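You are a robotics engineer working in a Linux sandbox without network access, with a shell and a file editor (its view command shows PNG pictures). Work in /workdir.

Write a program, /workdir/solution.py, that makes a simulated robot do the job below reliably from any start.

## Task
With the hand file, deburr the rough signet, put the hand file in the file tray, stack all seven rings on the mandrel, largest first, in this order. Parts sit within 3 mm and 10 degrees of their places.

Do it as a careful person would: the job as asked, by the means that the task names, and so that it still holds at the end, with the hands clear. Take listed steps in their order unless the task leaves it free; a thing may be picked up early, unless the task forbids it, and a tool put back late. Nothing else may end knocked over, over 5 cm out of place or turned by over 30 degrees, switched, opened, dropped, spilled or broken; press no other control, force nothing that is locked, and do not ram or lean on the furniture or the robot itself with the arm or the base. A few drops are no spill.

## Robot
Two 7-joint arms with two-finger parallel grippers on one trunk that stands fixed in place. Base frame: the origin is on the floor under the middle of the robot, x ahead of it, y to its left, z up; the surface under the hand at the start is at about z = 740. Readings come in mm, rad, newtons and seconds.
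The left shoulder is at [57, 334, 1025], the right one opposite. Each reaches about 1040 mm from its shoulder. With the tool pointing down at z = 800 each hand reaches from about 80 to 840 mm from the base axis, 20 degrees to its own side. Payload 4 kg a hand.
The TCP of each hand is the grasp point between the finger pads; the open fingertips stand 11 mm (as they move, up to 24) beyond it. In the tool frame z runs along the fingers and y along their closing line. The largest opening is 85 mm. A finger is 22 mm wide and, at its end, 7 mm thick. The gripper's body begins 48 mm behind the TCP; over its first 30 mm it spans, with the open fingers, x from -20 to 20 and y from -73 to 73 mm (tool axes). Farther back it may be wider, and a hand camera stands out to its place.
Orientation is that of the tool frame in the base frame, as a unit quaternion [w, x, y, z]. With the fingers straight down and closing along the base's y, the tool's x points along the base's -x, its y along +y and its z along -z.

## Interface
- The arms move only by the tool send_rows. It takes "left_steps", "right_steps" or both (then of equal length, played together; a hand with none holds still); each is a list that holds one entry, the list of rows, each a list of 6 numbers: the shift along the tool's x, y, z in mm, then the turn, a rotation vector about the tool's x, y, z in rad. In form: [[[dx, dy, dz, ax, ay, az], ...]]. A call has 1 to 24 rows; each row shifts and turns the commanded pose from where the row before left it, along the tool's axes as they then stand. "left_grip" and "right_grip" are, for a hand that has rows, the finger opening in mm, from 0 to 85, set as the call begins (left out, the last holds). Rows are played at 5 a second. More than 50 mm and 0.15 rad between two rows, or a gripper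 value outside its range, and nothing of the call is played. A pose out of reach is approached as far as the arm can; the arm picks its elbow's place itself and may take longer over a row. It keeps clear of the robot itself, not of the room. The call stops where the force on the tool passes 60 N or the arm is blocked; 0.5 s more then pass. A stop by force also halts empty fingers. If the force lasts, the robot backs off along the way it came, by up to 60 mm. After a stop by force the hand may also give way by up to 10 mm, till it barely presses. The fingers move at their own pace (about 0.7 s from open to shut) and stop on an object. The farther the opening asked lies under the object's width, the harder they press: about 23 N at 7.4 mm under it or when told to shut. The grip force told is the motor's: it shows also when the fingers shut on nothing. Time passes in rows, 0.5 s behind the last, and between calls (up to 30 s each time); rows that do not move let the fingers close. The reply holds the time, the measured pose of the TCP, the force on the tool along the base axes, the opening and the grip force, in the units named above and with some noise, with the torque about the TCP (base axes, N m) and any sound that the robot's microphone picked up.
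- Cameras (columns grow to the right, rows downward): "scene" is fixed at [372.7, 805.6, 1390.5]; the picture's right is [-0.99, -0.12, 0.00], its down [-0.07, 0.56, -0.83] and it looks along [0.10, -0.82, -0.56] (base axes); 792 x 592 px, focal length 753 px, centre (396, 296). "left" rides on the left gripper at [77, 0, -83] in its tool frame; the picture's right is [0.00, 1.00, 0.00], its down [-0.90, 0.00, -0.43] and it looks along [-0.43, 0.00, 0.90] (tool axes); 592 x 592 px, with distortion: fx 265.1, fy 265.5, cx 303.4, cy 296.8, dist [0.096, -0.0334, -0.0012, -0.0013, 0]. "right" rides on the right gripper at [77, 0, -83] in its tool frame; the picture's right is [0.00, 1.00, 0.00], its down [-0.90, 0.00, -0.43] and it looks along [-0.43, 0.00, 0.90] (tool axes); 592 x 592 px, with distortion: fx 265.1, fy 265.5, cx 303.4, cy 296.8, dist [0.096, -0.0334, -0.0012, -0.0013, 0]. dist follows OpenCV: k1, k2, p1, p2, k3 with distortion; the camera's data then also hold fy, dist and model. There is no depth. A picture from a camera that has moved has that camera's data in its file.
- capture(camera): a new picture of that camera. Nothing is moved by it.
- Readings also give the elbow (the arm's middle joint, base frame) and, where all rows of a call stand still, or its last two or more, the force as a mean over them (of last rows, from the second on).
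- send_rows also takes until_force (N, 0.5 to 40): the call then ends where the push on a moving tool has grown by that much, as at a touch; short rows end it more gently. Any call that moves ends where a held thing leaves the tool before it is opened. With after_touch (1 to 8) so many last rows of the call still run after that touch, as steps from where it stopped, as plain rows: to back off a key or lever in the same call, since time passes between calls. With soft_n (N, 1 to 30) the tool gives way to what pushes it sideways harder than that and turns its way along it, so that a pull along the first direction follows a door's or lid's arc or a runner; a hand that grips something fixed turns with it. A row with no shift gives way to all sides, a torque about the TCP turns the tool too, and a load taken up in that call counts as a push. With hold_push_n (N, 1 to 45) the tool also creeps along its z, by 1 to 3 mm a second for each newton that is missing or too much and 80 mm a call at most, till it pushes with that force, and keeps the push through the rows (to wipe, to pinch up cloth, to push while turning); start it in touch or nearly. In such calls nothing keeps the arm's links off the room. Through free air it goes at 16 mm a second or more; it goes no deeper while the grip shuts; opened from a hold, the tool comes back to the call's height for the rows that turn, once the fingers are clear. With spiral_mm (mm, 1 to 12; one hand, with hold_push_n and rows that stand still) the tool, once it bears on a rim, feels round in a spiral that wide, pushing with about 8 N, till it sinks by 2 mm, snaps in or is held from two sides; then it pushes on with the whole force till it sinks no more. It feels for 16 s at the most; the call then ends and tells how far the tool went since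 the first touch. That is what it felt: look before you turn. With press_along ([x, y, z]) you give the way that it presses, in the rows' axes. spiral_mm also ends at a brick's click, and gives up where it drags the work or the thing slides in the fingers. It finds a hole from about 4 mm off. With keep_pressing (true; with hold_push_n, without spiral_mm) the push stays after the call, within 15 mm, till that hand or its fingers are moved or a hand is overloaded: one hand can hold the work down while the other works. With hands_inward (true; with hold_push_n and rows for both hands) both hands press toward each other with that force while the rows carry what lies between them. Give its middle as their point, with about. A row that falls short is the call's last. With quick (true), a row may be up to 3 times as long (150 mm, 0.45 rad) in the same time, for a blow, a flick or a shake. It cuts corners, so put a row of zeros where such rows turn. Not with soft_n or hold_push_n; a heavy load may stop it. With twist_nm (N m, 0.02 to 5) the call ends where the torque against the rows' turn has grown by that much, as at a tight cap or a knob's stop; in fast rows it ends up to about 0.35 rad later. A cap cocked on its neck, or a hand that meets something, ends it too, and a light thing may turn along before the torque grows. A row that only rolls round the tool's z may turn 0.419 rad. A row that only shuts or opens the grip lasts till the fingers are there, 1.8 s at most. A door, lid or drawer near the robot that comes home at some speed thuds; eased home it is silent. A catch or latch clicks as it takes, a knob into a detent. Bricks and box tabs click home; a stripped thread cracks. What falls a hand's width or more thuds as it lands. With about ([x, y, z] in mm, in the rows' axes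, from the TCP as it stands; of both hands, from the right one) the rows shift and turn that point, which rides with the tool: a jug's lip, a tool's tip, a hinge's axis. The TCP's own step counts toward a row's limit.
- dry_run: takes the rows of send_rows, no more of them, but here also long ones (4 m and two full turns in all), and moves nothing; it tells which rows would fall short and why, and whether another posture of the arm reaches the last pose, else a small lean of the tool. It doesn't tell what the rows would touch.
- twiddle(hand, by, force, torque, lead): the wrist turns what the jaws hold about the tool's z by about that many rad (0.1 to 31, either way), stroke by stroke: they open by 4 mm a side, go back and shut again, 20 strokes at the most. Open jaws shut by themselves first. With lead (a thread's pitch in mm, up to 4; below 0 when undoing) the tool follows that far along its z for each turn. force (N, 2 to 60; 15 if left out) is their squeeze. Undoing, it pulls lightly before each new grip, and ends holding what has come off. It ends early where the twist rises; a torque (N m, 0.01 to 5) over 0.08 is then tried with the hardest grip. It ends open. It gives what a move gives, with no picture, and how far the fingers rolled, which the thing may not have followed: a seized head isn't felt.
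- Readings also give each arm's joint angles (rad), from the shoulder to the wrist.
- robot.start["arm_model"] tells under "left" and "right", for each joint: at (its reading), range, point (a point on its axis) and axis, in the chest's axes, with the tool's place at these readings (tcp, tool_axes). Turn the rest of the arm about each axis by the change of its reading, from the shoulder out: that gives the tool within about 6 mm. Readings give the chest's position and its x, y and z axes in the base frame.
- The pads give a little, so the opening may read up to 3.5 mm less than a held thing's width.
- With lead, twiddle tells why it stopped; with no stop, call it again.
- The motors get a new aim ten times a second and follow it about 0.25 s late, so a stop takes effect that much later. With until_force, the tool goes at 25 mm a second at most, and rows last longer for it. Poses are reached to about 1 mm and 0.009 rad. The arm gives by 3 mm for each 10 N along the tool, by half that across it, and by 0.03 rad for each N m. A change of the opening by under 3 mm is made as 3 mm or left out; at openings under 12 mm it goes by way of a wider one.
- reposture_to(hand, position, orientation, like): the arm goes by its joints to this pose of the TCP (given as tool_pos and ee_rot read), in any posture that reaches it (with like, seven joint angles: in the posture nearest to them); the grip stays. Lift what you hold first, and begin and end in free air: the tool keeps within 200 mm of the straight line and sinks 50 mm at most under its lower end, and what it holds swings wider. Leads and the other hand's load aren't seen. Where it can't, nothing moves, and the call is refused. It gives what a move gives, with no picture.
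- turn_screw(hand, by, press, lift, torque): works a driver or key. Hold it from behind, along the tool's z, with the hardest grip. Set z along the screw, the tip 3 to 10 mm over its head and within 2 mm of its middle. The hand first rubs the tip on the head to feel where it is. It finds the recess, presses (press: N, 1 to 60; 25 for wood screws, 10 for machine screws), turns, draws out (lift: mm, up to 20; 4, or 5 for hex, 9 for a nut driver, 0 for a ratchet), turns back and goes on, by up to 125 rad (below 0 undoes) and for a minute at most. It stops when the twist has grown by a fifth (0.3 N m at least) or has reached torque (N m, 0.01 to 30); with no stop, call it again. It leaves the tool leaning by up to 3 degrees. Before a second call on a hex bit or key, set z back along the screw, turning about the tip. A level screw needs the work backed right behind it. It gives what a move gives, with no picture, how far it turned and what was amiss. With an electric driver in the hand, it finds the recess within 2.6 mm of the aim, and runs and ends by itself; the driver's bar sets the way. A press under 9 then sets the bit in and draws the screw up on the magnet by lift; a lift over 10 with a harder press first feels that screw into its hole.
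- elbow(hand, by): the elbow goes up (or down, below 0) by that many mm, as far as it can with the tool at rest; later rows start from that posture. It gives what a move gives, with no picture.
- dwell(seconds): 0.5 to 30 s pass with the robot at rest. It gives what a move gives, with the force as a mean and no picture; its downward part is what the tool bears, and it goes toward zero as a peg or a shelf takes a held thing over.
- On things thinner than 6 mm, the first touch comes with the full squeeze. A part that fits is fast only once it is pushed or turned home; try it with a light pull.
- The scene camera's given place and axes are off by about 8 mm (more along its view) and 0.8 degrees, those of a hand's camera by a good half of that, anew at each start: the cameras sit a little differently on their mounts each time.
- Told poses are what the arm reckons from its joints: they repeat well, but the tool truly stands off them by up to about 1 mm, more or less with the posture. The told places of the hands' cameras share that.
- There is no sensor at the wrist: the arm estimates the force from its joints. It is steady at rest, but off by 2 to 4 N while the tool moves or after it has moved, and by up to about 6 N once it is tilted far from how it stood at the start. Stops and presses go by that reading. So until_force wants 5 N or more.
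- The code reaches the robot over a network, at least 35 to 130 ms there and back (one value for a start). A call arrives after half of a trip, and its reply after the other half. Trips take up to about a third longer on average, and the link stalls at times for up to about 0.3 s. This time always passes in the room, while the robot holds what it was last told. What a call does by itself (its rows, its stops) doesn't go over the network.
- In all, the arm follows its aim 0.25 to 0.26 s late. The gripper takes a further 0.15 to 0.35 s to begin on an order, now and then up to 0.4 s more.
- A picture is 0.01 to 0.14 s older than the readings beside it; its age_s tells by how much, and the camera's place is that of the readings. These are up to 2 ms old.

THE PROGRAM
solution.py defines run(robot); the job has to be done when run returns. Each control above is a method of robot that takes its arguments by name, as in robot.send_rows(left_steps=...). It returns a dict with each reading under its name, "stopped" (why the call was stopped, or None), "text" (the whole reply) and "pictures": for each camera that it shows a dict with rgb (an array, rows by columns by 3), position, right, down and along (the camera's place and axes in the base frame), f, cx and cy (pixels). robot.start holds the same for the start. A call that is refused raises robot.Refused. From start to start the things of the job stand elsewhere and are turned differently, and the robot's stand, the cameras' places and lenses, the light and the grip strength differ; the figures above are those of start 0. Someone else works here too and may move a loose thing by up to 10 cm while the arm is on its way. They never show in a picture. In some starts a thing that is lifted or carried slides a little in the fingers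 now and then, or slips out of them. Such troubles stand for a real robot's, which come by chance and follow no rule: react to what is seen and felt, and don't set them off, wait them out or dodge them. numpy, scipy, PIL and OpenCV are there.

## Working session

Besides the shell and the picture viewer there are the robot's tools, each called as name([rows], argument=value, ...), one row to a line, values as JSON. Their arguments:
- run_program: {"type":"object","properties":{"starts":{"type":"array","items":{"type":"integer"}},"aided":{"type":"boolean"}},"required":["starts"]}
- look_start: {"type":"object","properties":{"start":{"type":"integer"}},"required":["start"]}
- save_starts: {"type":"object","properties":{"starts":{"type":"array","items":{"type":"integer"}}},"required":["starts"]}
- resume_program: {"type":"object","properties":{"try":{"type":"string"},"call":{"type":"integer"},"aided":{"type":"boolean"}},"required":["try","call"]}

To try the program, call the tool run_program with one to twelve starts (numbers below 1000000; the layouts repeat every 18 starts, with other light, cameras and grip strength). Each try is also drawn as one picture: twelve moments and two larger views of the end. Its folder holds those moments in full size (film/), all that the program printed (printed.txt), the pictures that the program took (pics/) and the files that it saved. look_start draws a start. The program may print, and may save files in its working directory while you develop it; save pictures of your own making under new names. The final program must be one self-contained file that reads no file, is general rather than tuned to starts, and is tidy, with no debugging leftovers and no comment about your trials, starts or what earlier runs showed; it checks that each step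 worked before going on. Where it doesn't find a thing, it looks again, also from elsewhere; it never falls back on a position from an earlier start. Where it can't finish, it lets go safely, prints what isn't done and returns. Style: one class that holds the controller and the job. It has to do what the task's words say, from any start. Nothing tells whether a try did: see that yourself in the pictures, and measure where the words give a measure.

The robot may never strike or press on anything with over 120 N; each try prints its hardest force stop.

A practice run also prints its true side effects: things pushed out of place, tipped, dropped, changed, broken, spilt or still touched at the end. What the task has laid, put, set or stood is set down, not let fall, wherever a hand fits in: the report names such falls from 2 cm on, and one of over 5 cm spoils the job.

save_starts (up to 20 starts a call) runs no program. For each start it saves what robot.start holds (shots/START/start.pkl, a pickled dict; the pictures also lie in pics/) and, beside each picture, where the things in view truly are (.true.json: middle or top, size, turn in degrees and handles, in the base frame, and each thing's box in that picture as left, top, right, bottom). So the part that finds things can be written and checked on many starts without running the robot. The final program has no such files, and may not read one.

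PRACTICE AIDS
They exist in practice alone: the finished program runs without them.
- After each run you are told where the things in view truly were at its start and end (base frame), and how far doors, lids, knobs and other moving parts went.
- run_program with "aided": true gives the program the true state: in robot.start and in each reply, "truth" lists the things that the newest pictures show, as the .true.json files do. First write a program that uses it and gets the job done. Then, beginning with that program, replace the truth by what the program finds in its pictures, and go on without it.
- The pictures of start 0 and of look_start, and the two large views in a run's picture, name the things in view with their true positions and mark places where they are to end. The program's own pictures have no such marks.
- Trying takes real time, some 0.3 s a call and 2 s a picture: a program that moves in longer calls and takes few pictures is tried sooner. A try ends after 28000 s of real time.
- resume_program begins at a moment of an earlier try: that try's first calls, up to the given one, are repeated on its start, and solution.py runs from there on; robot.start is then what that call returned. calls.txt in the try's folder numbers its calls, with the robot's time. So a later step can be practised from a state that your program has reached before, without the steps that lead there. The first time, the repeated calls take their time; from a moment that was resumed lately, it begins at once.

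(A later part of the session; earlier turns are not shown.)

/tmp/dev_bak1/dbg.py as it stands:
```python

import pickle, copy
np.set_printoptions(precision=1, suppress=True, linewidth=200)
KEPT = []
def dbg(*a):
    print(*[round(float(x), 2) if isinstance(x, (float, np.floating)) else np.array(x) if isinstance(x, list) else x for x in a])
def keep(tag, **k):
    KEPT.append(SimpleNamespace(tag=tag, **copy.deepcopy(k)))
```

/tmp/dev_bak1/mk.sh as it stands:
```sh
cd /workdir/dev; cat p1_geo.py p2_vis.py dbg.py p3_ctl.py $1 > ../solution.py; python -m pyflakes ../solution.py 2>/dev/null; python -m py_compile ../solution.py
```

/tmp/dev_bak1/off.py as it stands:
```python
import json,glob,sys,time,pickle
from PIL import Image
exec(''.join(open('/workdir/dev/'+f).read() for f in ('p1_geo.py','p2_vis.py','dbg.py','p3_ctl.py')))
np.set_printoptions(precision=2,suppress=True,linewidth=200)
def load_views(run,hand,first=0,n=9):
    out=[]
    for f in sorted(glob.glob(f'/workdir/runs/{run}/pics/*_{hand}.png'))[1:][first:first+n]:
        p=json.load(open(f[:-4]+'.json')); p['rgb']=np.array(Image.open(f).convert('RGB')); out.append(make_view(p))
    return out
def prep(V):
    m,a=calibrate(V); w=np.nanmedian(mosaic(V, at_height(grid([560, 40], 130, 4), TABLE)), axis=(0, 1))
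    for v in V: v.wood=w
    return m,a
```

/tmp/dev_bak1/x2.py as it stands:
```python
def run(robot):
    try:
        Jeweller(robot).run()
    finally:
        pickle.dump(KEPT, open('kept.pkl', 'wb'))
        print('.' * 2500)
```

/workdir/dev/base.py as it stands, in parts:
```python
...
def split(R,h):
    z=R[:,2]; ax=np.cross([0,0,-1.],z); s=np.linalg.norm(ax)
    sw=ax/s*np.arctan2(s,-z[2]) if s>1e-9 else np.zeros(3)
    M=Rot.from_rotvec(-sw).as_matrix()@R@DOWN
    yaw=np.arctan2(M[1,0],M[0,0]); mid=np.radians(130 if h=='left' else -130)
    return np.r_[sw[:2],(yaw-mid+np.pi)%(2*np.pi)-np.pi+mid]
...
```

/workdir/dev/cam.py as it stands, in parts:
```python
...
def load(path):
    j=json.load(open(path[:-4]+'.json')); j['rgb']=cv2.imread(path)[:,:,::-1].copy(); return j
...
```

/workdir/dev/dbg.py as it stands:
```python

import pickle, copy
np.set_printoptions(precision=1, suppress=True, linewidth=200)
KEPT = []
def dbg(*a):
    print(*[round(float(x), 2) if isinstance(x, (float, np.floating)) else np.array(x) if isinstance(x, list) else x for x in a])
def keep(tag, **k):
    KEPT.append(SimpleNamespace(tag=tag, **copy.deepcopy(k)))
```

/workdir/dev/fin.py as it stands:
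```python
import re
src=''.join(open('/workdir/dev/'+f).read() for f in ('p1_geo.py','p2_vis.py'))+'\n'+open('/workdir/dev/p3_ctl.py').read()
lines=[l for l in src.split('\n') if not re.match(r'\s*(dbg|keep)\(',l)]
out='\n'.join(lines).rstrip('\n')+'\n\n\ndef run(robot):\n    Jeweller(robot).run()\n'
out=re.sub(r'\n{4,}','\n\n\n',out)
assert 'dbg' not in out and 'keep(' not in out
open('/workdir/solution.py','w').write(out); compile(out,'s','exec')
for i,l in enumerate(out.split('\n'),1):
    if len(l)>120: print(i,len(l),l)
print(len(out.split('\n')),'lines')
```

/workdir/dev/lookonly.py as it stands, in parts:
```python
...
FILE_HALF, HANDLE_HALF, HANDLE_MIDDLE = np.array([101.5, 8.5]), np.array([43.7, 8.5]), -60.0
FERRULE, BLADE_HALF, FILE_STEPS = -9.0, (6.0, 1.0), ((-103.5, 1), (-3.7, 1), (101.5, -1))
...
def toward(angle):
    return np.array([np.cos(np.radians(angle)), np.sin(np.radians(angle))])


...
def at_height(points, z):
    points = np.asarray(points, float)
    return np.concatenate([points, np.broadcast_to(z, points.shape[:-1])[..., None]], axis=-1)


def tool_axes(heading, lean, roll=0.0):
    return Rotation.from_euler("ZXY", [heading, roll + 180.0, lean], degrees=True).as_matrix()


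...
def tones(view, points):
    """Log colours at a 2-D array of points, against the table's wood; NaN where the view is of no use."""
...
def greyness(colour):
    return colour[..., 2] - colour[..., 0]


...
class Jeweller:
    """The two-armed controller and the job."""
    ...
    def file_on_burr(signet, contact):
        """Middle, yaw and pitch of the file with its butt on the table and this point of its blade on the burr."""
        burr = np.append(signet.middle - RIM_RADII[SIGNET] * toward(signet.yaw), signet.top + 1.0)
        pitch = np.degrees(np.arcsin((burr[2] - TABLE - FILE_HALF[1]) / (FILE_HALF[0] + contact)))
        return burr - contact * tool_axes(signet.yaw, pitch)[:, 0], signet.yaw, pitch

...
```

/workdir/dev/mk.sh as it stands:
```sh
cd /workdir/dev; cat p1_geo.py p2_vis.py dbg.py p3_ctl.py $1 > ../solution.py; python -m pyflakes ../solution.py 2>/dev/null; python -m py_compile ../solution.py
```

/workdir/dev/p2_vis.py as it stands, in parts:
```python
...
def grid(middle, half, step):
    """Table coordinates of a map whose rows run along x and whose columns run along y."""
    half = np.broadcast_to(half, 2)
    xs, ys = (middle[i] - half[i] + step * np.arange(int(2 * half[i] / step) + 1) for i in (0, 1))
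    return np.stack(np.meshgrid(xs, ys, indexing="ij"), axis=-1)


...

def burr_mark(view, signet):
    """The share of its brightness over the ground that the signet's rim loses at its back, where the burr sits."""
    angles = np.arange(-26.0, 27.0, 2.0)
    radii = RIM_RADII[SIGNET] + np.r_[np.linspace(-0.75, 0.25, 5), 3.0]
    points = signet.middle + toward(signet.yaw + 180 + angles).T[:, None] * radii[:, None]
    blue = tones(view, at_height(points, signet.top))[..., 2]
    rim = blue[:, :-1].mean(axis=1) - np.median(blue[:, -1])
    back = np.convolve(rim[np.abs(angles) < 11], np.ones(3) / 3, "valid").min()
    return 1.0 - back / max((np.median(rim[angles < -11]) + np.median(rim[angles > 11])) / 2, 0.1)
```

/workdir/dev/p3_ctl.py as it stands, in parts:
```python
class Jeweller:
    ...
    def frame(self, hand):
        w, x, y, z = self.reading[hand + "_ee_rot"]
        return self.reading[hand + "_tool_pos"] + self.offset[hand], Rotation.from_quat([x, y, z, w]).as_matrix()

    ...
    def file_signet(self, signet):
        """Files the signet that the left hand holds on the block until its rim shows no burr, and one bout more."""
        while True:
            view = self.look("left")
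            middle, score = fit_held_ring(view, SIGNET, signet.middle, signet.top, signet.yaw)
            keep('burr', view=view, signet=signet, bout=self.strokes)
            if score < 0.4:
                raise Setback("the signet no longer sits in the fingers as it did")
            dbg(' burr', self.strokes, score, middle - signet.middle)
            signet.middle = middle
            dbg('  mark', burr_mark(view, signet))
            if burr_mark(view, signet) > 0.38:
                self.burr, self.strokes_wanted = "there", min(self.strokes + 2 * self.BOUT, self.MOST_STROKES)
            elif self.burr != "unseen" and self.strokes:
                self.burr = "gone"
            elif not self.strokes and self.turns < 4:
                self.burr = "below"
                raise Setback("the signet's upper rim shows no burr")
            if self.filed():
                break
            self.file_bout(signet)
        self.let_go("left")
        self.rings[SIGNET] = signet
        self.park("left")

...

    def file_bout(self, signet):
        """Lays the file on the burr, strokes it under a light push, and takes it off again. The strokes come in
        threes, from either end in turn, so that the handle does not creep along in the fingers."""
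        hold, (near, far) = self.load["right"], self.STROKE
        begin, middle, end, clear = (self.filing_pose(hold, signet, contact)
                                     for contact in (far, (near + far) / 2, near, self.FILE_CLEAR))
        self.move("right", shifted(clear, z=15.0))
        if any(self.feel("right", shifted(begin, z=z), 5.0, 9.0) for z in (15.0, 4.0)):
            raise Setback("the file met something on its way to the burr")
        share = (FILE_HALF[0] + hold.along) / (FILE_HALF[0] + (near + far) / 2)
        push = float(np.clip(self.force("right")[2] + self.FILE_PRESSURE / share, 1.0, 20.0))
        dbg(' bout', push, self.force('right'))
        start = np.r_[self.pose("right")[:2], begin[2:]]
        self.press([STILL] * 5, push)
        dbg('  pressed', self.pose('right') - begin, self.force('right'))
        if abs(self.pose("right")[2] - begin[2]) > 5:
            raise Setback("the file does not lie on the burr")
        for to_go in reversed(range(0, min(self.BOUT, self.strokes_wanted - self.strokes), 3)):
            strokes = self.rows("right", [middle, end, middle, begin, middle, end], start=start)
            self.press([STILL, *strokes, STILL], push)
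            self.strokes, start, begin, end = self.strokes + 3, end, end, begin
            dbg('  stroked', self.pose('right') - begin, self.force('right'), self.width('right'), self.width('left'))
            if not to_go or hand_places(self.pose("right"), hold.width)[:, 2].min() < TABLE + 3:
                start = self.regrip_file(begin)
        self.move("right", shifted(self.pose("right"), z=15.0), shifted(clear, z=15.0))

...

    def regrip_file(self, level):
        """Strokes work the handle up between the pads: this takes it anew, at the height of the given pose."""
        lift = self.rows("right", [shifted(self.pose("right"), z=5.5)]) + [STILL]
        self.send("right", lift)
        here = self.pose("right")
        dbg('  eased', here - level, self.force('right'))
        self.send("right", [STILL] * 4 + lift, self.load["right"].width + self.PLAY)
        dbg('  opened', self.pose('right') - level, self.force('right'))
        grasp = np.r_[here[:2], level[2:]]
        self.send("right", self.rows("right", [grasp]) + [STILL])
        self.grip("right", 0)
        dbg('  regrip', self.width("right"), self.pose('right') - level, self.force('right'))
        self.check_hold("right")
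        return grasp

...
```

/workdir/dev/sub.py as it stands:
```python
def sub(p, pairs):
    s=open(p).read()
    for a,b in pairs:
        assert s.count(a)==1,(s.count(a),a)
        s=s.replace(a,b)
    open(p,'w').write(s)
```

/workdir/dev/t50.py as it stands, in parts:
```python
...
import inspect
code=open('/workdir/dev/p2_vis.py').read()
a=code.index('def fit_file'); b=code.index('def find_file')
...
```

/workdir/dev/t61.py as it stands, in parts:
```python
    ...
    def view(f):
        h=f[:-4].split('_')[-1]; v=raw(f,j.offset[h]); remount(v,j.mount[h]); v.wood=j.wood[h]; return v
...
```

```bash
cd /workdir && grep -n "^RESUME" dev/x2.py && sh dev/mk.sh x2.py && sed -n 196,210p runs/042_start305/calls.txt | tr '\n' ';' && echo && sed -n 163,178p runs/042_start307/calls.txt | tr '\n' ';' && echo && sed -n 112,133p runs/042_start308/calls.txt | tr '\n' ';'
```

```text
33:RESUME = None
196 312.6 s send_rows;197 316.4 s send_rows;198 321.8 s send_rows;199 323.4 s send_rows;200 325.1 s send_rows;201 327.4 s send_rows;202 328.6 s send_rows;203 329.5 s send_rows;204 330.7 s send_rows;205 332.2 s send_rows;206 334.8 s send_rows;207 337.3 s send_rows;208 337.4 s capture;209 339.2 s send_rows;210 339.2 s capture;
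163 269.0 s send_rows;164 270.3 s send_rows;165 271.9 s send_rows;166 275.2 s send_rows;167 280.8 s send_rows;168 282.4 s send_rows;169 283.8 s send_rows;170 286.3 s send_rows;171 287.5 s send_rows;172 288.5 s send_rows;173 289.7 s send_rows;174 291.1 s send_rows;175 296.5 s send_rows;176 299.1 s send_rows;177 299.2 s capture;178 301.0 s send_rows;
112 202.2 s send_rows;113 203.2 s send_rows;114 205.5 s send_rows;115 206.5 s send_rows;116 207.8 s send_rows;117 210.0 s send_rows;118 212.2 s send_rows;119 213.5 s send_rows;120 215.1 s send_rows;121 219.8 s send_rows;122 223.7 s send_rows;123 224.7 s send_rows;124 226.2 s send_rows;125 228.5 s send_rows;126 229.7 s send_rows;127 230.8 s send_rows;128 232.0 s send_rows;129 233.4 s send_rows;130 237.1 s send_rows;131 239.6 s send_rows;132 239.7 s capture;133 242.3 s send_rows;
```

run_program(starts=[305,307,308], aided=true)

```text
start 305: the program ran to its end; ended at 750 s after 481 calls; force stops 0; side effects: none; picture: runs/046_start305/film.png
truly, at the start (base frame, mm): hand file middle [585.0, -151.0, 748.0], turned -94.0 degrees; rough signet middle [609.0, 93.0, 745.0], turned -64.0 degrees; file tray top [430.0, -110.0, 744.0], turned -90.0 degrees; filigree ring middle [667.0, 93.0, 745.0], turned 18.0 degrees; filigree ring middle [426.0, 105.0, 745.0], turned -140.0 degrees; filigree ring middle [559.0, 50.0, 745.0], turned -102.0 degrees; plain band middle [670.0, -170.0, 745.0], turned 143.0 degrees; filigree ring middle [613.0, 21.0, 745.0], turned -144.0 degrees; filigree ring middle [698.0, -238.0, 745.0], turned 110.0 degrees; brooch case middle [520.0, 215.0, 754.0], turned -84.0 degrees; tin middle [620.0, 215.0, 752.0], turned -90.0 degrees; file tray middle [430.0, -110.0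, 747.0], turned -90.0 degrees; teal box lid flap middle [560.0, 289.0, 741.0], turned to 0.0 degrees (shut 90.0, open 0.0)
truly, at the end (base frame, mm): hand file middle [430.0, -110.0, 752.0], turned -90.0 degrees; rough signet middle [635.0, -90.0, 796.0], turned -89.0 degrees; file tray top [430.0, -110.0, 744.0], turned -90.0 degrees; filigree ring middle [635.0, -90.0, 767.0], turned 18.0 degrees; filigree ring middle [635.0, -90.0, 782.0], turned -178.0 degrees; filigree ring middle [635.0, -90.0, 810.0], turned -120.0 degrees; plain band middle [635.0, -90.0, 824.0], turned 143.0 degrees; filigree ring middle [635.0, -90.0, 838.0], turned -133.0 degrees; filigree ring middle [635.0, -90.0, 852.0], turned 119.0 degrees; teal box right back ear middle [429.0, 499.0, 741.0], turned to 0.0 degrees (shut 90.0, open 0.0); teal box right lid wing middle [441.0, 387.0, 741.0], turned to 0.0 degrees (shut 90.0, open 0.0); teal box right side middle [429.0, 607.0, 741.0], turned to 0.0 degrees (shut 90.0, open 0.0); teal box back wall middle [560.0, 496.0, 741.0], turned to -0.0 degrees (shut 90.0, open 0.0); teal box lid middle [560.0, 390.0, 741.0], turned to 0.0 degrees (shut 90.0, open 0.0); casket lid middle [575.0, -475.0, 756.0], turned -2.0 degrees; velvet liner middle [570.0, -588.0, 754.0], turned 1.0 degrees
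truly, parts that move: teal box lid flap turns from 90 (shut) to 0 (open) degrees: 0 at the start, 0 to 0 on the way, 0 at the end; teal box right back ear turns from 90 (shut) to 0 (open) degrees: 0 at the start, 0 to 0 on the way, 0 at the end; teal box right lid wing turns from 90 (shut) to 0 (open) degrees: 0 at the start, 0 to 0 on the way, 0 at the end; teal box right side turns from 90 (shut) to 0 (open) degrees: 0 at the start, 0 to 0 on the way, 0 at the end; teal box back wall turns from 90 (shut) to 0 (open) degrees: -0 at the start, -0 to -0 on the way, -0 at the end; teal box lid turns from 90 (shut) to 0 (open) degrees: 0 at the start, 0 to 0 on the way, 0 at the end; teal box left lid wing turns from 90 (shut) to 0 (open) degrees: 0 at the start, 0 to 0 on the way, 0 at the end
]
 inhand 23.2 0.55 [-2.8  0.8] base 0.54 [ 0.1 -0.2] [-0.2  0.9 -0.7  1.3  0.   1.   1.4]
 seat True 0.7 [ 0.3 -0.2] [0.6 1.  1.5] 23.2
-- call 414 t 649.4
stack 3 right [558.1  41.8 767.9  80.   33.    0. ] 60.0
   SIGNET [635. -90. 796.] 1 -89.0
 seen [ 1.   0.9 -0.  -0. ] [ 0.5 -0.2] 0.0 [ 0.   0.9 -0.6  1.6  0.   0.4  1. ]
 grip 22.0 -0.36 26.9 [ 0.9 -0.1 -0.2 -0.3 -0.   0.2]
 inhand 22.0 0.5 [-0.  -1.2] base 0.5 [0.4 0.8] [-0.2  0.7 -0.6  1.6 -0.1  0.5  0.9]
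 seat True 6.5 [ 0.1 -1.1] [-1.1 -1.5  3. ] 22.0
 seat True 6.1 [-0.1 -0.1] [-1.4 -1.5  3.1] 22.0
 seat True 0.2 [0.1 0.1] [ 0.5 -1.3  1.7] 22.0
-- call 431 t 673.9
stack 4 right [ 666.4 -177.   767.9   60.    33.     0. ] 60.0
 seen [ 1.   0.4 -0.1] [ 0.5 -0.6] 0.0 [-0.3  1.  -0.6  1.6 -0.   0.4  1.1]
 grip 20.5 -0.6 26.7 [ 0.4  0.1  0.3 -0.4 -0.3 -0.1]
 inhand 20.5 0.43 [ 0.4 -1.1] base 0.48 [0.6 1.2] [-0.2  0.7 -0.6  1.6 -0.   0.5  0.9]
 seat True 0.5 [-0.7 -0.5] [ 1.5 -0.2  0.6] 20.5
-- call 445 t 693.1
stack 5 left [610.4  27.4 767.9 -70.   33.    0. ] -60.0
 seen [1.  0.8] [-0.2  0.1] 0.0 [ 0.2  0.8 -0.1  1.6 -0.8  0.5  1.6]
 grip 19.5 0.12 26.3 [ 0.7 -0.5  0.2 -0.   0.   0. ]
 inhand 19.5 0.35 [0.4 1.1] base 0.56 [-0.2  0.2] [ 0.6  0.8  0.1  1.4 -0.7  0.6  1. ]
 seat True 0.6 [ 0.3 -0.2] [3.3 1.  0.2] 19.2
-- call 460 t 719.1
stack 6 right [ 693.2 -244.3  767.9   50.    33.     0. ] 60.0
 seen [1.] [ 0.5 -0.8] 0.0 [-0.4  0.9 -0.5  1.6 -0.2  0.4  1.1]
 grip 18.0 -0.04 26.7 [ 0.6 -0.3  0.3  0.   0.   0.1]
 inhand 18.0 0.35 [-0.3  0.5] base 0.58 [-0.1 -0.3] [-0.1  0.7 -0.5  1.6 -0.1  0.5  1. ]
 seat True 0.7 [ 0.3 -0.2] [1.2 0.3 1.6] 18.0
-- call 475 t 743.1
 stowed (array([0.5, 0.2]), np.float64(-179.60815004768185))
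The job is done.
END|hand file|[430.0, -110.0, 752.0]|0|-90.0|203.0
END|rough signet|[635.0, -90.0, 796.0]|1|-89.0|24.0
END|filigree ring|[635.0, -90.0, 767.0]|0|18.0|27.0
END|filigree ring|[635.0, -90.0, 782.0]|1|-178.0|26.0
END|filigree ring|[635.0, -90.0, 810.0]|1|-120.0|23.0
END|plain band|[635.0, -90.0, 824.0]|1|143.0|21.0
END|filigree ring|[635.0, -90.0, 838.0]|1|-133.0|20.0
END|filigree ring|[635.0, -90.0, 852.0]|0|119.0|18.0
END|file tray|[430.0, -110.0, 747.0]|0|-90.0|254.0
............................................................................................................................................................................................................................................................................................................

start 307: the program ran to its end; ended at 540 s after 325 calls; force stops 0; side effects: none; picture: runs/046_start307/film.png
truly, at the start (base frame, mm): hand file middle [537.0, -212.0, 748.0], turned -63.0 degrees; rough signet middle [463.0, 95.0, 745.0], turned -141.0 degrees; file tray top [380.0, -60.0, 744.0], turned -90.0 degrees; filigree ring middle [651.0, -26.0, 745.0], turned -111.0 degrees; filigree ring middle [531.0, 103.0, 745.0], turned -110.0 degrees; filigree ring middle [602.0, 99.0, 745.0], turned 173.0 degrees; plain band middle [487.0, 140.0, 745.0], turned -92.0 degrees; filigree ring middle [560.0, 20.0, 745.0], turned -94.0 degrees; filigree ring middle [648.0, -150.0, 745.0], turned 43.0 degrees; brooch case middle [470.0, 265.0, 754.0], turned -84.0 degrees; tin middle [570.0, 265.0, 752.0], turned -90.0 degrees; casket lid middle [525.0, -425.0, 756.0], turned -2.0 degrees; file tray middle [380.0, -60.0, 747.0], turned -90.0 degrees; teal box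 lid flap middle [510.0, 339.0, 741.0], turned to 0.0 degrees (shut 90.0, open 0.0); leaflet middle [796.0, 75.0, 873.0], turned -94.0 degrees; velvet liner middle [520.0, -538.0, 754.0], turned 1.0 degrees
truly, at the end (base frame, mm): hand file middle [380.0, -61.0, 752.0], turned 90.0 degrees; rough signet middle [585.0, -41.0, 796.0], turned -91.0 degrees; file tray top [380.0, -60.0, 744.0], turned -90.0 degrees; filigree ring middle [585.0, -40.0, 810.0], turned 167.0 degrees; plain band middle [585.0, -40.0, 824.0], turned -106.0 degrees; filigree ring middle [585.0, -40.0, 838.0], turned -100.0 degrees; filigree ring middle [585.0, -40.0, 852.0], turned 55.0 degrees; casket lid middle [525.0, -425.0, 756.0], turned -2.0 degrees; velvet liner middle [520.0, -538.0, 754.0], turned 1.0 degrees; silver casket middle [513.0, -690.0, 772.0], turned -90.0 degrees; tin middle [570.0, 265.0, 752.0], turned -90.0 degrees
truly, parts that move: teal box lid flap turns from 90 (shut) to 0 (open) degrees: 0 at the start, 0 to 0 on the way, 0 at the end; teal box right lid wing turns from 90 (shut) to 0 (open) degrees: 0 at the start, 0 to 0 on the way, 0 at the end; teal box right back ear turns from 90 (shut) to 0 (open) degrees: 0 at the start, 0 to 0 on the way, 0 at the end; teal box lid turns from 90 (shut) to 0 (open) degrees: 0 at the start, 0 to 0 on the way, 0 at the end; teal box back wall turns from 90 (shut) to 0 (open) degrees: -0 at the start, -0 to -0 on the way, -0 at the end; teal box left lid wing turns from 90 (shut) to 0 (open) degrees: 0 at the start, 0 to 0 on the way, 0 at the end; teal box left back ear turns from 90 (shut) to 0 (open) degrees: 0 at the start, 0 to 0 on the way, 0 at the end
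.68 [ 1.1  1.   0.6  1.2 -0.1  1.4 -2.2]
 grip 23.1 -0.4 29.0 [-0.3  0.3  0.7  0.1 -0.2 -0.2]
 inhand 23.1 0.54 [-1.4  1.2] base 0.54 [ 0.  -0.2] [-0.3  1.1 -1.2  1.4  0.6  0.9  0.8]
 seat True 1.0 [-0.5  0.2] [ 1.  -1.1  2.8] 23.1
-- call 259 t 429.9
stack 3 left [599.  105.4 767.9 -70.   33.    0. ] -75.0
   SIGNET [585. -41. 796.] 1 -91.0
 seen [ 1.   1.  -0.  -0.1] [-0.3 -0.2] 0.0 [-0.1  0.9 -0.4  1.7 -0.5  0.4  1.5]
 grip 22.9 0.54 28.4 [-0.5 -0.2 -0.6 -0.1  0.   0. ]
 inhand 22.9 0.54 [-1.  -1.4] base 0.56 [-0.  -0.8] [ 0.2  0.7 -0.3  1.5 -0.4  0.6  1.2]
 seat True 0.7 [-0.7  0.7] [-2.  -0.8  1.5] 22.9
-- call 274 t 456.6
stack 4 right [486.5 132.7 767.9  90.   33.    0. ] 75.0
 seen [ 1.   0.6 -0. ] [-0.3 -0.2] 0.0 [ 0.1  1.1 -0.9  1.6  0.7  0.5  0.5]
 grip 20.3 -0.8 29.1 [-0.   0.5 -0.1  0.3  0.  -0.1]
 inhand 20.3 0.39 [-1.   1.4] base 0.58 [ 0.  -0.4] [-0.3  0.9 -1.1  1.6  0.5  0.6  0.6]
 seat True 0.9 [-1.   0.4] [-2.6 -1.7  2.1] 20.3
-- call 289 t 483.9
stack 5 left [556.6  27.3 767.9 -70.   33.    0. ] -75.0
 seen [1. 1.] [-0.2 -0. ] 0.0 [ 0.   0.8 -0.4  1.8 -0.5  0.3  1.4]
 grip 19.2 -0.18 29.4 [ 0.3  0.   0.1  0.  -0.1  0. ]
 inhand 19.2 0.44 [-0.6 -1.3] base 0.6 [0.  0.3] [ 0.2  0.7 -0.3  1.5 -0.5  0.6  1.2]
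 seat True 0.8 [-0.7  0.1] [-2.6 -2.   0. ] 19.2
-- call 304 t 508.2
stack 6 right [ 643.4 -156.7  767.9   60.    33.     0. ] 75.0
 seen [1.] [ 0.2 -0.4] -0.0 [-0.5  1.  -0.9  1.6  0.7  0.4  0.5]
 grip 17.9 -0.14 28.6 [ 0.2  0.5  0.9  0.1 -0.1  0. ]
 inhand 17.9 0.3 [-0.2  1.6] base 0.6 [-0.1 -0.3] [-0.3  0.9 -1.1  1.6  0.6  0.7  0.6]
 seat True 0.4 [ 0.5 -0.2] [ 2.  -0.6  3.1] 17.9
-- call 319 t 532.0
 stowed (array([-0.5,  0.6]), np.float64(0.3659349953582023))
The job is done.
END|hand file|[380.0, -61.0, 752.0]|0|90.0|203.0
END|rough signet|[585.0, -41.0, 796.0]|1|-91.0|24.0
END|filigree ring|[585.0, -40.0, 767.0]|0|-104.0|27.0
END|filigree ring|[585.0, -40.0, 782.0]|1|-127.0|26.0
END|filigree ring|[585.0, -40.0, 810.0]|1|167.0|23.0
END|plain band|[585.0, -40.0, 824.0]|1|-106.0|21.0
END|filigree ring|[585.0, -40.0, 838.0]|1|-100.0|20.0
END|filigree ring|[585.0, -40.0, 852.0]|1|55.0|18.0
END|file tray|[380.0, -60.0, 747.0]|0|-90.0|254.0
............................................................................................................................................................................................................................................................................................................

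start 308: the program ran to its end; ended at 652 s after 389 calls; force stops 0; side effects: none; picture: runs/046_start308/film.png
truly, at the start (base frame, mm): hand file middle [537.0, -173.0, 748.0], turned -164.0 degrees; rough signet middle [350.0, 134.0, 745.0], turned 168.0 degrees; file tray top [380.0, -110.0, 744.0], turned -90.0 degrees; filigree ring middle [487.0, -252.0, 745.0], turned 13.0 degrees; filigree ring middle [608.0, -6.0, 745.0], turned 64.0 degrees; filigree ring middle [541.0, 2.0, 745.0], turned -121.0 degrees; plain band middle [657.0, -82.0, 745.0], turned -32.0 degrees; filigree ring middle [567.0, 86.0, 745.0], turned -30.0 degrees; filigree ring middle [663.0, -1.0, 745.0], turned 43.0 degrees; casket lid middle [525.0, -475.0, 756.0], turned -2.0 degrees; brooch case middle [470.0, 215.0, 754.0], turned -84.0 degrees; tin middle [570.0, 215.0, 752.0], turned -90.0 degrees; velvet liner middle [520.0, -588.0, 754.0], turned 1.0 degrees; teal box lid flap middle [510.0, 289.0, 741.0], turned to 0.0 degrees (shut 90.0, open 0.0); file tray middle [380.0, -110.0, 747.0], turned -90.0 degrees; teal box right lid wing middle [391.0, 387.0, 741.0], turned to 0.0 degrees (shut 90.0, open 0.0)
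truly, at the end (base frame, mm): hand file middle [381.0, -111.0, 752.0], turned -90.0 degrees; rough signet middle [585.0, -91.0, 796.0], turned -90.0 degrees; file tray top [380.0, -110.0, 744.0], turned -90.0 degrees; filigree ring middle [585.0, -90.0, 767.0], turned 4.0 degrees; filigree ring middle [585.0, -90.0, 782.0], turned -166.0 degrees; filigree ring middle [585.0, -90.0, 810.0], turned -117.0 degrees; plain band middle [585.0, -90.0, 824.0], turned -47.0 degrees; filigree ring middle [585.0, -90.0, 838.0], turned -34.0 degrees; filigree ring middle [585.0, -90.0, 852.0], turned 28.0 degrees; teal box right lid wing middle [391.0, 387.0, 741.0], turned to 0.0 degrees (shut 90.0, open 0.0); casket lid middle [525.0, -475.0, 756.0], turned -2.0 degrees; teal box lid middle [510.0, 390.0, 741.0], turned to 0.0 degrees (shut 90.0, open 0.0); velvet liner middle [520.0, -588.0, 754.0], turned 1.0 degrees; teal box lid flap middle [510.0, 289.0, 741.0], turned to 0.0 degrees (shut 90.0, open 0.0); teal box left lid wing middle [629.0, 387.0, 741.0], turned to 0.0 degrees (shut 90.0, open 0.0); tin middle [570.0, 215.0, 752.0], turned -90.0 degrees
truly, parts that move: teal box lid flap turns from 90 (shut) to 0 (open) degrees: 0 at the start, 0 to 0 on the way, 0 at the end; teal box right lid wing turns from 90 (shut) to 0 (open) degrees: 0 at the start, 0 to 0 on the way, 0 at the end; teal box right back ear turns from 90 (shut) to 0 (open) degrees: 0 at the start, 0 to 0 on the way, 0 at the end; teal box back wall turns from 90 (shut) to 0 (open) degrees: -0 at the start, -0 to -0 on the way, -0 at the end; teal box lid turns from 90 (shut) to 0 (open) degrees: 0 at the start, 0 to 0 on the way, 0 at the end; teal box right side turns from 90 (shut) to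 0 (open) degrees: 0 at the start, 0 to 0 on the way, 0 at the end; teal box left lid wing turns from 90 (shut) to 0 (open) degrees: 0 at the start, 0 to 0 on the way, 0 at the end; teal box left back ear turns from 90 (shut) to 0 (open) degrees: 0 at the start, 0 to 0 on the way, 0 at the end
.3] 1.01 [ 0.9  0.9  0.2  1.5  0.4  1.1 -2.2]
 grip 23.2 -0.3 26.0 [-0.1  0.1 -0.5  0.2  0.1 -0. ]
 inhand 23.2 0.74 [ 1.2 -1.2] base 0.52 [ 0.4 -0.3] [-0.5  1.2 -1.4  1.5  0.8  1.   0.8]
 seat True 1.1 [-0.4 -0.4] [-2.   1.8 -0.2] 23.2
-- call 324 t 545.1
stack 3 left [539.7  10.4 767.9 -80.   33.    0. ] -75.0
   SIGNET [585. -91. 796.] 1 -90.0
 seen [ 1.   0.9  0.1 -0. ] [-0.3 -1.1] 0.0 [ 0.   0.9 -0.5  1.7 -0.4  0.4  1.4]
 grip 22.8 0.44 26.0 [ 0.6 -0.1  0.9 -0.  -0.2 -0.2]
 inhand 22.8 0.47 [-0.7  0.4] base 0.44 [ 0.1 -1.2] [ 0.3  0.8 -0.3  1.4 -0.3  0.6  1.1]
 seat True 0.8 [-0.6  0.2] [-1.4 -1.  -0.9] 22.8
-- call 339 t 571.6
stack 4 right [657.6 -87.6 767.9  90.   33.    0. ] 75.0
 seen [1.  0.5 0. ] [ 0.7 -0.6] -0.0 [-0.4  1.4 -1.3  1.2  0.8  1.   0.9]
 grip 20.8 -0.3 25.9 [ 0.  -0.7 -0.7 -0.4 -0.2  0. ]
 inhand 20.8 0.54 [-0.  -0.6] base 0.52 [ 0.5 -0.2] [-0.5  1.1 -1.3  1.6  0.8  0.8  0.4]
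 seat True 0.5 [-0.6  0. ] [-1.7 -1.1 -0.2] 20.8
-- call 354 t 597.2
stack 5 right [566.4  80.6 767.9  80.   33.    0. ] 75.0
 seen [1.  0.9] [ 0.4 -0.5] -0.0 [-0.1  1.2 -1.1  1.5  0.9  0.6  0.3]
 grip 19.6 0.22 25.9 [ 0.3  0.2  0.4 -0.1  0.3 -0. ]
 inhand 19.6 0.5 [-0.  -1.5] base 0.44 [ 0.2 -0.4] [-0.5  1.1 -1.3  1.6  0.8  0.8  0.5]
 seat True 0.8 [-0.2 -0.1] [ 0.2  0.3 -0.5] 19.6
-- call 368 t 618.6
stack 6 left [659.1   7.  767.9 -60.   33.    0. ] -75.0
 seen [1.] [ 0.1 -1. ] 0.0 [ 0.1  0.9 -0.3  1.5 -0.4  0.4  1.1]
 grip 17.6 -0.44 25.3 [-0.4  0.4  0.3 -0.  -0.   0.3]
 inhand 17.6 0.51 [-1.  -0.8] base 0.56 [ 0.1 -0.3] [ 0.3  0.8 -0.3  1.4 -0.3  0.6  1. ]
 seat True 0.5 [-0.1 -0.3] [-1.8 -0.8 -0.2] 17.6
-- call 383 t 643.0
 stowed (array([1.5, 0.8]), np.float64(-179.820050740816))
The job is done.
END|hand file|[381.0, -111.0, 752.0]|0|-90.0|203.0
END|rough signet|[585.0, -91.0, 796.0]|1|-90.0|24.0
END|filigree ring|[585.0, -90.0, 767.0]|0|4.0|27.0
END|filigree ring|[585.0, -90.0, 782.0]|179|-166.0|26.0
END|filigree ring|[585.0, -90.0, 810.0]|1|-117.0|23.0
END|plain band|[585.0, -90.0, 824.0]|0|-47.0|21.0
END|filigree ring|[585.0, -90.0, 838.0]|1|-34.0|20.0
END|filigree ring|[585.0, -90.0, 852.0]|1|28.0|18.0
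END|file tray|[380.0, -110.0, 747.0]|0|-90.0|254.0
............................................................................................................................................................................................................................................................................................................
```

```bash
cd /workdir && cp dev/final_v2.py solution.py; for n in 305 307 308; do d=$(ls -d runs/*_start$n | tail -1); echo "== $d"; grep -n "Setback\|DRIFT\|^filing\|^ burr\|mark\|is done\|Not done" $d/printed.txt | cut -c1-130; grep -B9 "Setback" $d/printed.txt | cut -c1-150; done
```

```text
== runs/046_start305
17:filing [ 618.5 -210.8  765.8   86.3    0.     0. ] -33.0 180 0.0
20:   DRIFT [-2.8  0.8]
24:   DRIFT [-2.7  0.7]
25: burr 0 0.86 [ 0.2 -0.4]
26:  mark 0.7
65:   DRIFT [-12.2   1.1]
67: burr 36 0.89 [ 0.  -0.2]
68:  mark -0.14
103:Setback: the right hand's load no longer sits in the fingers as it did.
121:filing [ 571.3 -224.3  765.8   89.4    0.     0. ] -42.0 180 0.0
124:   DRIFT [-4.5  1.1]
128:   DRIFT [-4.4  1.1]
130: burr 60 0.88 [ 0.2 -0.4]
131:  mark -0.14
144:   DRIFT [-5.9  1.3]
145: burr 72 0.88 [-0.2  0.4]
146:  mark -0.14
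207:The job is done.
  regrip 17.2 [-0.6 -0.1 -0.4 -0.1 -0.1  0.1] [0.7 0.1 0.2]
  stroked [ 0.9 -1.1 -9.  -0.3  0.  -0. ] [-1.1 -3.5  6. ] 17.2 23.2
  eased [ 0.3  0.1 -7.  -0.3 -0.4  0. ] [-0.3 -0.5 -0.9]
  opened [-0.1  0.1 -1.2 -0.3 -0.4  0. ] [ 0.   0.8 -2.5]
  regrip 16.8 [-0.  -0.1 -0.1  0.3  0.  -0.2] [-0.8  0.3 -1.3]
  stroked [ 1.5  1.8 -7.9  0.1 -0.2  0.1] [0.6 3.7 7.1] 12.0 23.2
  eased [ 0.1 -0.5 -6.8  0.  -0.  -0.1] [ 0.8  1.2 -1.4]
  opened [-0.2 -0.2 -1.   0.   0.  -0. ] [ 0.3 -0.7 -1.7]
  regrip 10.8 [ 0.7 -1.   0.   0.  -0.1 -0. ] [ 0.2 -0.1 -2. ]
Setback: the right hand's load no longer sits in the fingers as it did.
== runs/046_start307
13:filing [ 516.6 -171.8  767.6  -63.4   12.     0. ] -42.0 0 12.0
16:   DRIFT [-1.6  0.8]
20:   DRIFT [-0.7  0.7]
21: burr 0 0.92 [-0.2 -0.4]
22:  mark 0.64
52:   DRIFT [-5.9 -0.2]
54: burr 36 0.93 [-0.2  0.4]
55:  mark 0.1
97:   DRIFT [-21.4   0.8]
99: burr 72 0.92 [ 0.  -0.4]
100:  mark -0.14
164:The job is done.
== runs/046_start308
17:filing [ 580.1 -263.2  765.8   15.5    0.     0. ] -42.0 180 0.0
20:   DRIFT [ 1.1 -0.5]
24:   DRIFT [ 1.1 -0.5]
26: burr 0 0.89 [-0.2 -0.2]
27:  mark 0.67
66:   DRIFT [-0.6 -0.4]
69: burr 36 0.92 [0.2 0. ]
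70:  mark 0.04
106:   DRIFT [-3.8 -0.5]
107: burr 72 0.91 [ 0.  -0.2]
108:  mark 0.02
131:Setback: the left hand was stopped: stopped in row 5 (left hand): the held thing left the tool; the commanded pose is now the 
177:The job is done.
stack 0 right [ 485.8 -257.5  767.9   80.    33.     0. ] 75.0
 seen [ 1.   0.5  0.1 -0.1 -0.1 -0.1  0. ] [ 0.3 -0.3] 0.0 [-0.6  0.8 -0.6  2.  -0.3  0.5  1.9]
 grip 27.2 0.5 25.8 [ 0.1 -0.4 -0.3 -0.3  0.4 -0.1]
 inhand 27.2 0.69 [-0.4 -1.6] base 0.6 [-0.3  0.1] [-0.1  0.7 -0.5  1.6 -0.4  0.6  1.4]
 seat True 0.2 [ 0.3 -0.4] [-0.4 -0.5  1.4] 27.2
-- call 231 t 393.3
stack 1 left [605.7   1.9 767.9 -70.   33.    0. ] -75.0
 seen [ 1.   0.8 -0.  -0.1 -0.1 -0.1] [ 0.1 -0.8] 0.0 [ 0.1  0.9 -0.5  1.6 -0.3  0.4  1.2]
 grip 25.6 0.36 26.3 [ 0.7  0.6  0.4  0.4 -0.1 -0.2]
Setback: the left hand was stopped: stopped in row 5 (left hand): the held thing left the tool; the commanded pose is now the measured one.
```

```bash
cd /workdir && cat > dev/t62.py <<'E'
exec(open('/workdir/dev/off.py').read())
import os,re
def blade_creep(view, middle, yaw, pitch):
    slides = np.arange(-35.0, 10.1, 0.5)
    tip = np.array([[(FILE_HALF[0] + slide, y, -BLADE_HALF[1]) for y in (-2, -1, 0, 1, 2)] for slide in slides])
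    grey = greyness(tones(view, middle + tip @ tool_axes(yaw, pitch).T)).mean(axis=1)
    blade_creep.g=(grey[:10].mean(),grey[-8:].mean(),np.isfinite(grey).mean())
    return slides[np.nancumsum(grey - 0.25).argmax()]
for run in sorted(os.listdir('runs')):
    if run[:3] not in ('035','036','037','038','041','046') or not os.path.exists(f'runs/{run}/kept.pkl'): continue
    K=[k for k in pickle.load(open(f'runs/{run}/kept.pkl','rb')) if k.tag=='burr']
    L=open(f'runs/{run}/printed.txt').read().split('\n'); D=[]; last=None
    for l in L:
        if 'DRIFT' in l: last=float(re.findall(r'-?\d+\.\d*',l)[0])
        if l.startswith(' burr'): D.append(last)
    out=[]
    for k,d in zip(K,D):
        m,yaw,p=Jeweller.file_on_burr(k.signet,122.0); c=blade_creep(k.view,m+[0,0,15.0 if k.bout else 25.0],yaw,p)
        out.append(f'{k.bout}:{d:.0f}/{c:.0f}')
    if K: print(run,*out,np.array(blade_creep.g))
E
python dev/t62.py
```

```text
Traceback (most recent call last):
  File "/workdir/dev/t62.py", line 19, in <module>
    out.append(f'{k.bout}:{d:.0f}/{c:.0f}')
                          ^^^^^^^
TypeError: unsupported format string passed to NoneType.__format__
```

```bash
cd /workdir && sed -i 's/D=\[\]; last=None/D=[]; last=np.nan/' dev/t62.py && python dev/t62.py
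```

```text
035_start0 0:nan/-1 18:nan/-14 28:nan/-10 36:nan/-10 44:nan/-6 62:nan/-14 [ 0.37 -0.02  1.  ]
035_start16 0:nan/0 18:nan/-2 36:nan/-2 [ 0.41 -0.01  1.  ]
035_start2 0:nan/-1 18:nan/-0 36:nan/0 [ 0.4  -0.05  1.  ]
035_start5 0:nan/1 9:nan/-6 27:nan/-4 36:nan/-4 [ 0.39 -0.04  1.  ]
035_start7 0:nan/1 18:nan/-14 24:nan/-8 36:nan/-12 [ 0.37 -0.    1.  ]
035_start8 0:nan/-0 1:nan/-6 1:nan/-5 2:nan/-5 20:nan/0 38:nan/-2 [ 0.34 -0.09  1.  ]
036_start0 0:1/-35 0:1/2 0:2/2 36:-6/-4 72:-9/-8 [0.42 0.01 1.  ]
037_start100 0:0/0 36:-2/-4 72:-8/-8 [ 0.37 -0.    1.  ]
037_start103 0:-0/-0 36:-2/-2 72:-3/-2 [ 0.37 -0.08  1.  ]
037_start104 0:-4/-2 36:-6/-5 72:-9/-7 [ 0.36 -0.03  1.  ]
037_start107 0:-2/-35 36:-2/-2 [ 0.35 -0.06  1.  ]
037_start108 0:-1/0 36:-0/0 72:-2/-1 [ 0.38 -0.03  1.  ]
037_start109 0:1/1 36:-5/-4 72:-19/-18 [0.39 0.01 1.  ]
037_start111 0:1/1 36:-4/-3 69:-0/-6 72:0/1 [0.48 0.01 1.  ]
037_start114 0:-1/-2 24:0/-6 60:-3/-2 72:-2/-0 [ 0.39 -0.03  1.  ]
038_start200 0:-0/2 0:1/1 36:123/-35 36:122/-35 36:122/-35 36:-4/-13 72:-16/-16 [ 0.37 -0.06  1.  ]
038_start202 0:2/2 36:-2/-0 72:-8/-8 [ 0.37 -0.01  1.  ]
038_start203 0:-4/-0 36:-2/-2 72:-5/-3 [ 0.4  -0.06  1.  ]
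038_start205 0:2/1 36:-0/-0 72:-1/-0 [ 0.38 -0.07  1.  ]
038_start206 0:1/3 36:0/0 72:-2/0 [ 0.34 -0.1   1.  ]
038_start207 0:0/-2 36:-5/-4 72:-5/-4 [ 0.39 -0.02  1.  ]
038_start210 0:-1/-0 36:-2/-4 72:-2/-6 [ 0.42 -0.02  1.  ]
038_start213 0:-0/-35 36:-10/-11 [ 0.41 -0.04  1.  ]
038_start214 0:1/0 36:-4/-4 72:-4/-4 [ 0.46 -0.01  1.  ]
041_start200 36:0/-10 72:-5/-6 [ 0.39 -0.04  1.  ]
046_start305 0:-3/-6 36:-12/-13 60:-4/-15 72:-6/-5 [ 0.33 -0.04  1.  ]
046_start307 0:-1/-2 36:-6/-5 72:-21/-20 [ 0.34 -0.03  1.  ]
046_start308 0:1/2 36:-1/-0 72:-4/-6 [ 0.41 -0.02  1.  ]
```

```bash
cd /workdir && cp dev/p2_vis.py dev/p2_vis.py.bak5 && cp dev/p3_ctl.py dev/p3_ctl.py.bak5 && python - <<'E'
exec(open('dev/sub.py').read())
sub('dev/p2_vis.py',[
('''def burr_mark(view, signet):''','''def file_creep(view, middle, yaw, pitch):
    """How far a held file has crept along itself from this place, by the tip of its grey blade; 0 if that is unclear."""
    strip = grid([FILE_HALF[0] - 14.0, 0.0], [24.0, 2.0], 0.5)
    grey = greyness(tones(view, middle + at_height(strip, -BLADE_HALF[1]) @ tool_axes(yaw, pitch).T)).mean(axis=1)
    score = np.nancumsum(grey - 0.18)
    return strip[score.argmax(), 0, 0] - FILE_HALF[0] if score.max() > 1.0 else 0.0


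def burr_mark(view, signet):'''),
])
E
cat > dev/t63.py <<'E'
exec(open('/workdir/dev/off.py').read())
import os,re
ims=[]
for run in sorted(os.listdir('runs')):
    if run[:3] not in ('036','037','038','046') or not os.path.exists(f'runs/{run}/kept.pkl'): continue
    K=[k for k in pickle.load(open(f'runs/{run}/kept.pkl','rb')) if k.tag=='burr']
    L=open(f'runs/{run}/printed.txt').read().split('\n'); D=[]; last=np.nan; fresh=True
    for l in L:
        if 'DRIFT' in l: last=float(re.findall(r'-?\d+\.\d*',l)[0])
        if l.startswith('filing'): fresh=True
        if l.startswith(' burr'): D.append((last,fresh)); fresh=False
    out=[]
    for k,(d,fresh) in zip(K,D):
        m,yaw,p=Jeweller.file_on_burr(k.signet,122.0); c=file_creep(k.view,m+[0,0,25.0 if fresh else 15.0],yaw,p)
        out.append(f'{"*"*fresh}{d:.0f}/{c:.0f}')
        if run[4:] in ('start107','start213') and fresh: ims.append(k.view.rgb[60:400,150:450])
    if K: print(run,*out)
Image.fromarray(np.hstack(ims)).save('pics/creep.png')
E
python dev/t63.py
```

```text
036_start0 *1/0 *1/3 *2/2 -6/-4 -9/-8
037_start100 *0/1 -2/-4 -8/-8
037_start103 *-0/0 -2/-2 -3/-2
037_start104 *-4/-2 -6/-4 -9/-7
037_start107 *-2/0 -2/-2
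037_start108 *-1/0 -0/0 -2/-1
037_start109 *1/2 -5/-4 -19/-18
037_start111 *1/1 -4/-3 *-0/2 0/2
037_start114 *-1/-1 *0/2 -3/-2 -2/-0
038_start200 *-0/2 *1/2 *123/0 *122/0 *122/0 *-4/-5 -16/-16
038_start202 *2/3 -2/-0 -8/-8
038_start203 *-4/-0 -2/-2 -5/-3
038_start205 *2/2 -0/0 -1/0
038_start206 *1/4 0/1 -2/0
038_start207 *0/-2 -5/-4 -5/-4
038_start210 *-1/0 -2/-4 -2/-6
038_start213 *-0/1 -10/-11
038_start214 *1/1 -4/-4 -4/-4
046_start305 *-3/-6 -12/-12 *-4/-6 -6/-5
046_start307 *-1/-1 -6/-5 -21/-20
046_start308 *1/2 -1/-0 -4/-6
```

View /workdir/pics/creep.png

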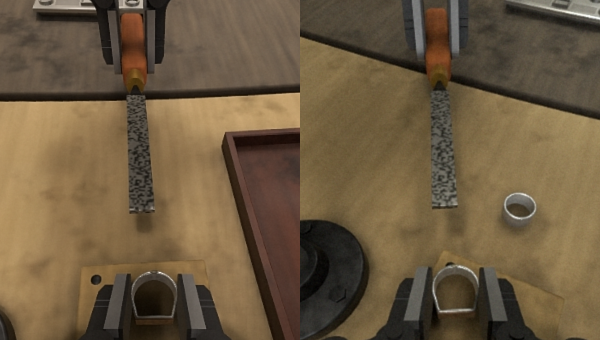

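```bash
cd /workdir && python - <<'E'
exec(open('dev/sub.py').read())
sub('dev/p2_vis.py',[('''by the tip of its grey blade; 0 if that is unclear."""''','''by the tip of its grey blade; 0 if unclear."""''')])
sub('dev/p3_ctl.py',[
('''            self.file_bout(signet)
''','''            (place, axes), (_, yaw, pitch) = self.frame("right"), self.file_on_burr(signet, self.FILE_CLEAR)
            creep = file_creep(view, place + axes @ self.load["right"].point, yaw, pitch)
            dbg('  creep', creep)
            self.file_bout(signet, np.clip(creep, -20.0, 0.0))
'''),
('''    def file_bout(self, signet):
        """Lays the file on the burr, strokes it under a light push, and takes it off again. The strokes come in
        threes, from either end in turn, so that the handle does not creep along in the fingers."""
''','''    def file_bout(self, signet, creep):
        """Lays the file on the burr, strokes it under a light push, and takes it off again. The strokes come in
        threes, from either end in turn, so that the handle creeps little; the first new grip makes up for that."""
'''),
('''                start = self.regrip_file(begin)
''','''                start, creep = self.regrip_file(begin, creep * toward(signet.yaw)), 0.0
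'''),
('''    def regrip_file(self, level):''','''    def regrip_file(self, level, shift):'''),
('''        grasp = np.r_[here[:2], level[2:]]
''','''        grasp = np.r_[here[:2] + shift, level[2:]]
'''),
])
E
python dev/fin.py && sh dev/mk.sh x2.py && grep -n "^-- call\|^filing" runs/046_start305/printed.txt runs/046_start307/printed.txt | head -16
```

```text
1590 lines
runs/046_start305/printed.txt:1:-- call 0 t 0.0
runs/046_start305/printed.txt:7:-- call 47 t 57.4
runs/046_start305/printed.txt:12:-- call 61 t 96.8
runs/046_start305/printed.txt:16:-- call 75 t 121.3
runs/046_start305/printed.txt:17:filing [ 618.5 -210.8  765.8   86.3    0.     0. ] -33.0 180 0.0
runs/046_start305/printed.txt:104:-- call 186 t 292.8
runs/046_start305/printed.txt:111:-- call 244 t 371.5
runs/046_start305/printed.txt:115:-- call 256 t 398.1
runs/046_start305/printed.txt:120:-- call 304 t 457.8
runs/046_start305/printed.txt:121:filing [ 571.3 -224.3  765.8   89.4    0.     0. ] -42.0 180 0.0
runs/046_start305/printed.txt:147:-- call 342 t 525.0
runs/046_start305/printed.txt:153:-- call 352 t 541.5
runs/046_start305/printed.txt:159:-- call 368 t 562.0
runs/046_start305/printed.txt:165:-- call 383 t 589.4
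runs/046_start305/printed.txt:172:-- call 399 t 620.1
runs/046_start305/printed.txt:178:-- call 414 t 649.4
```

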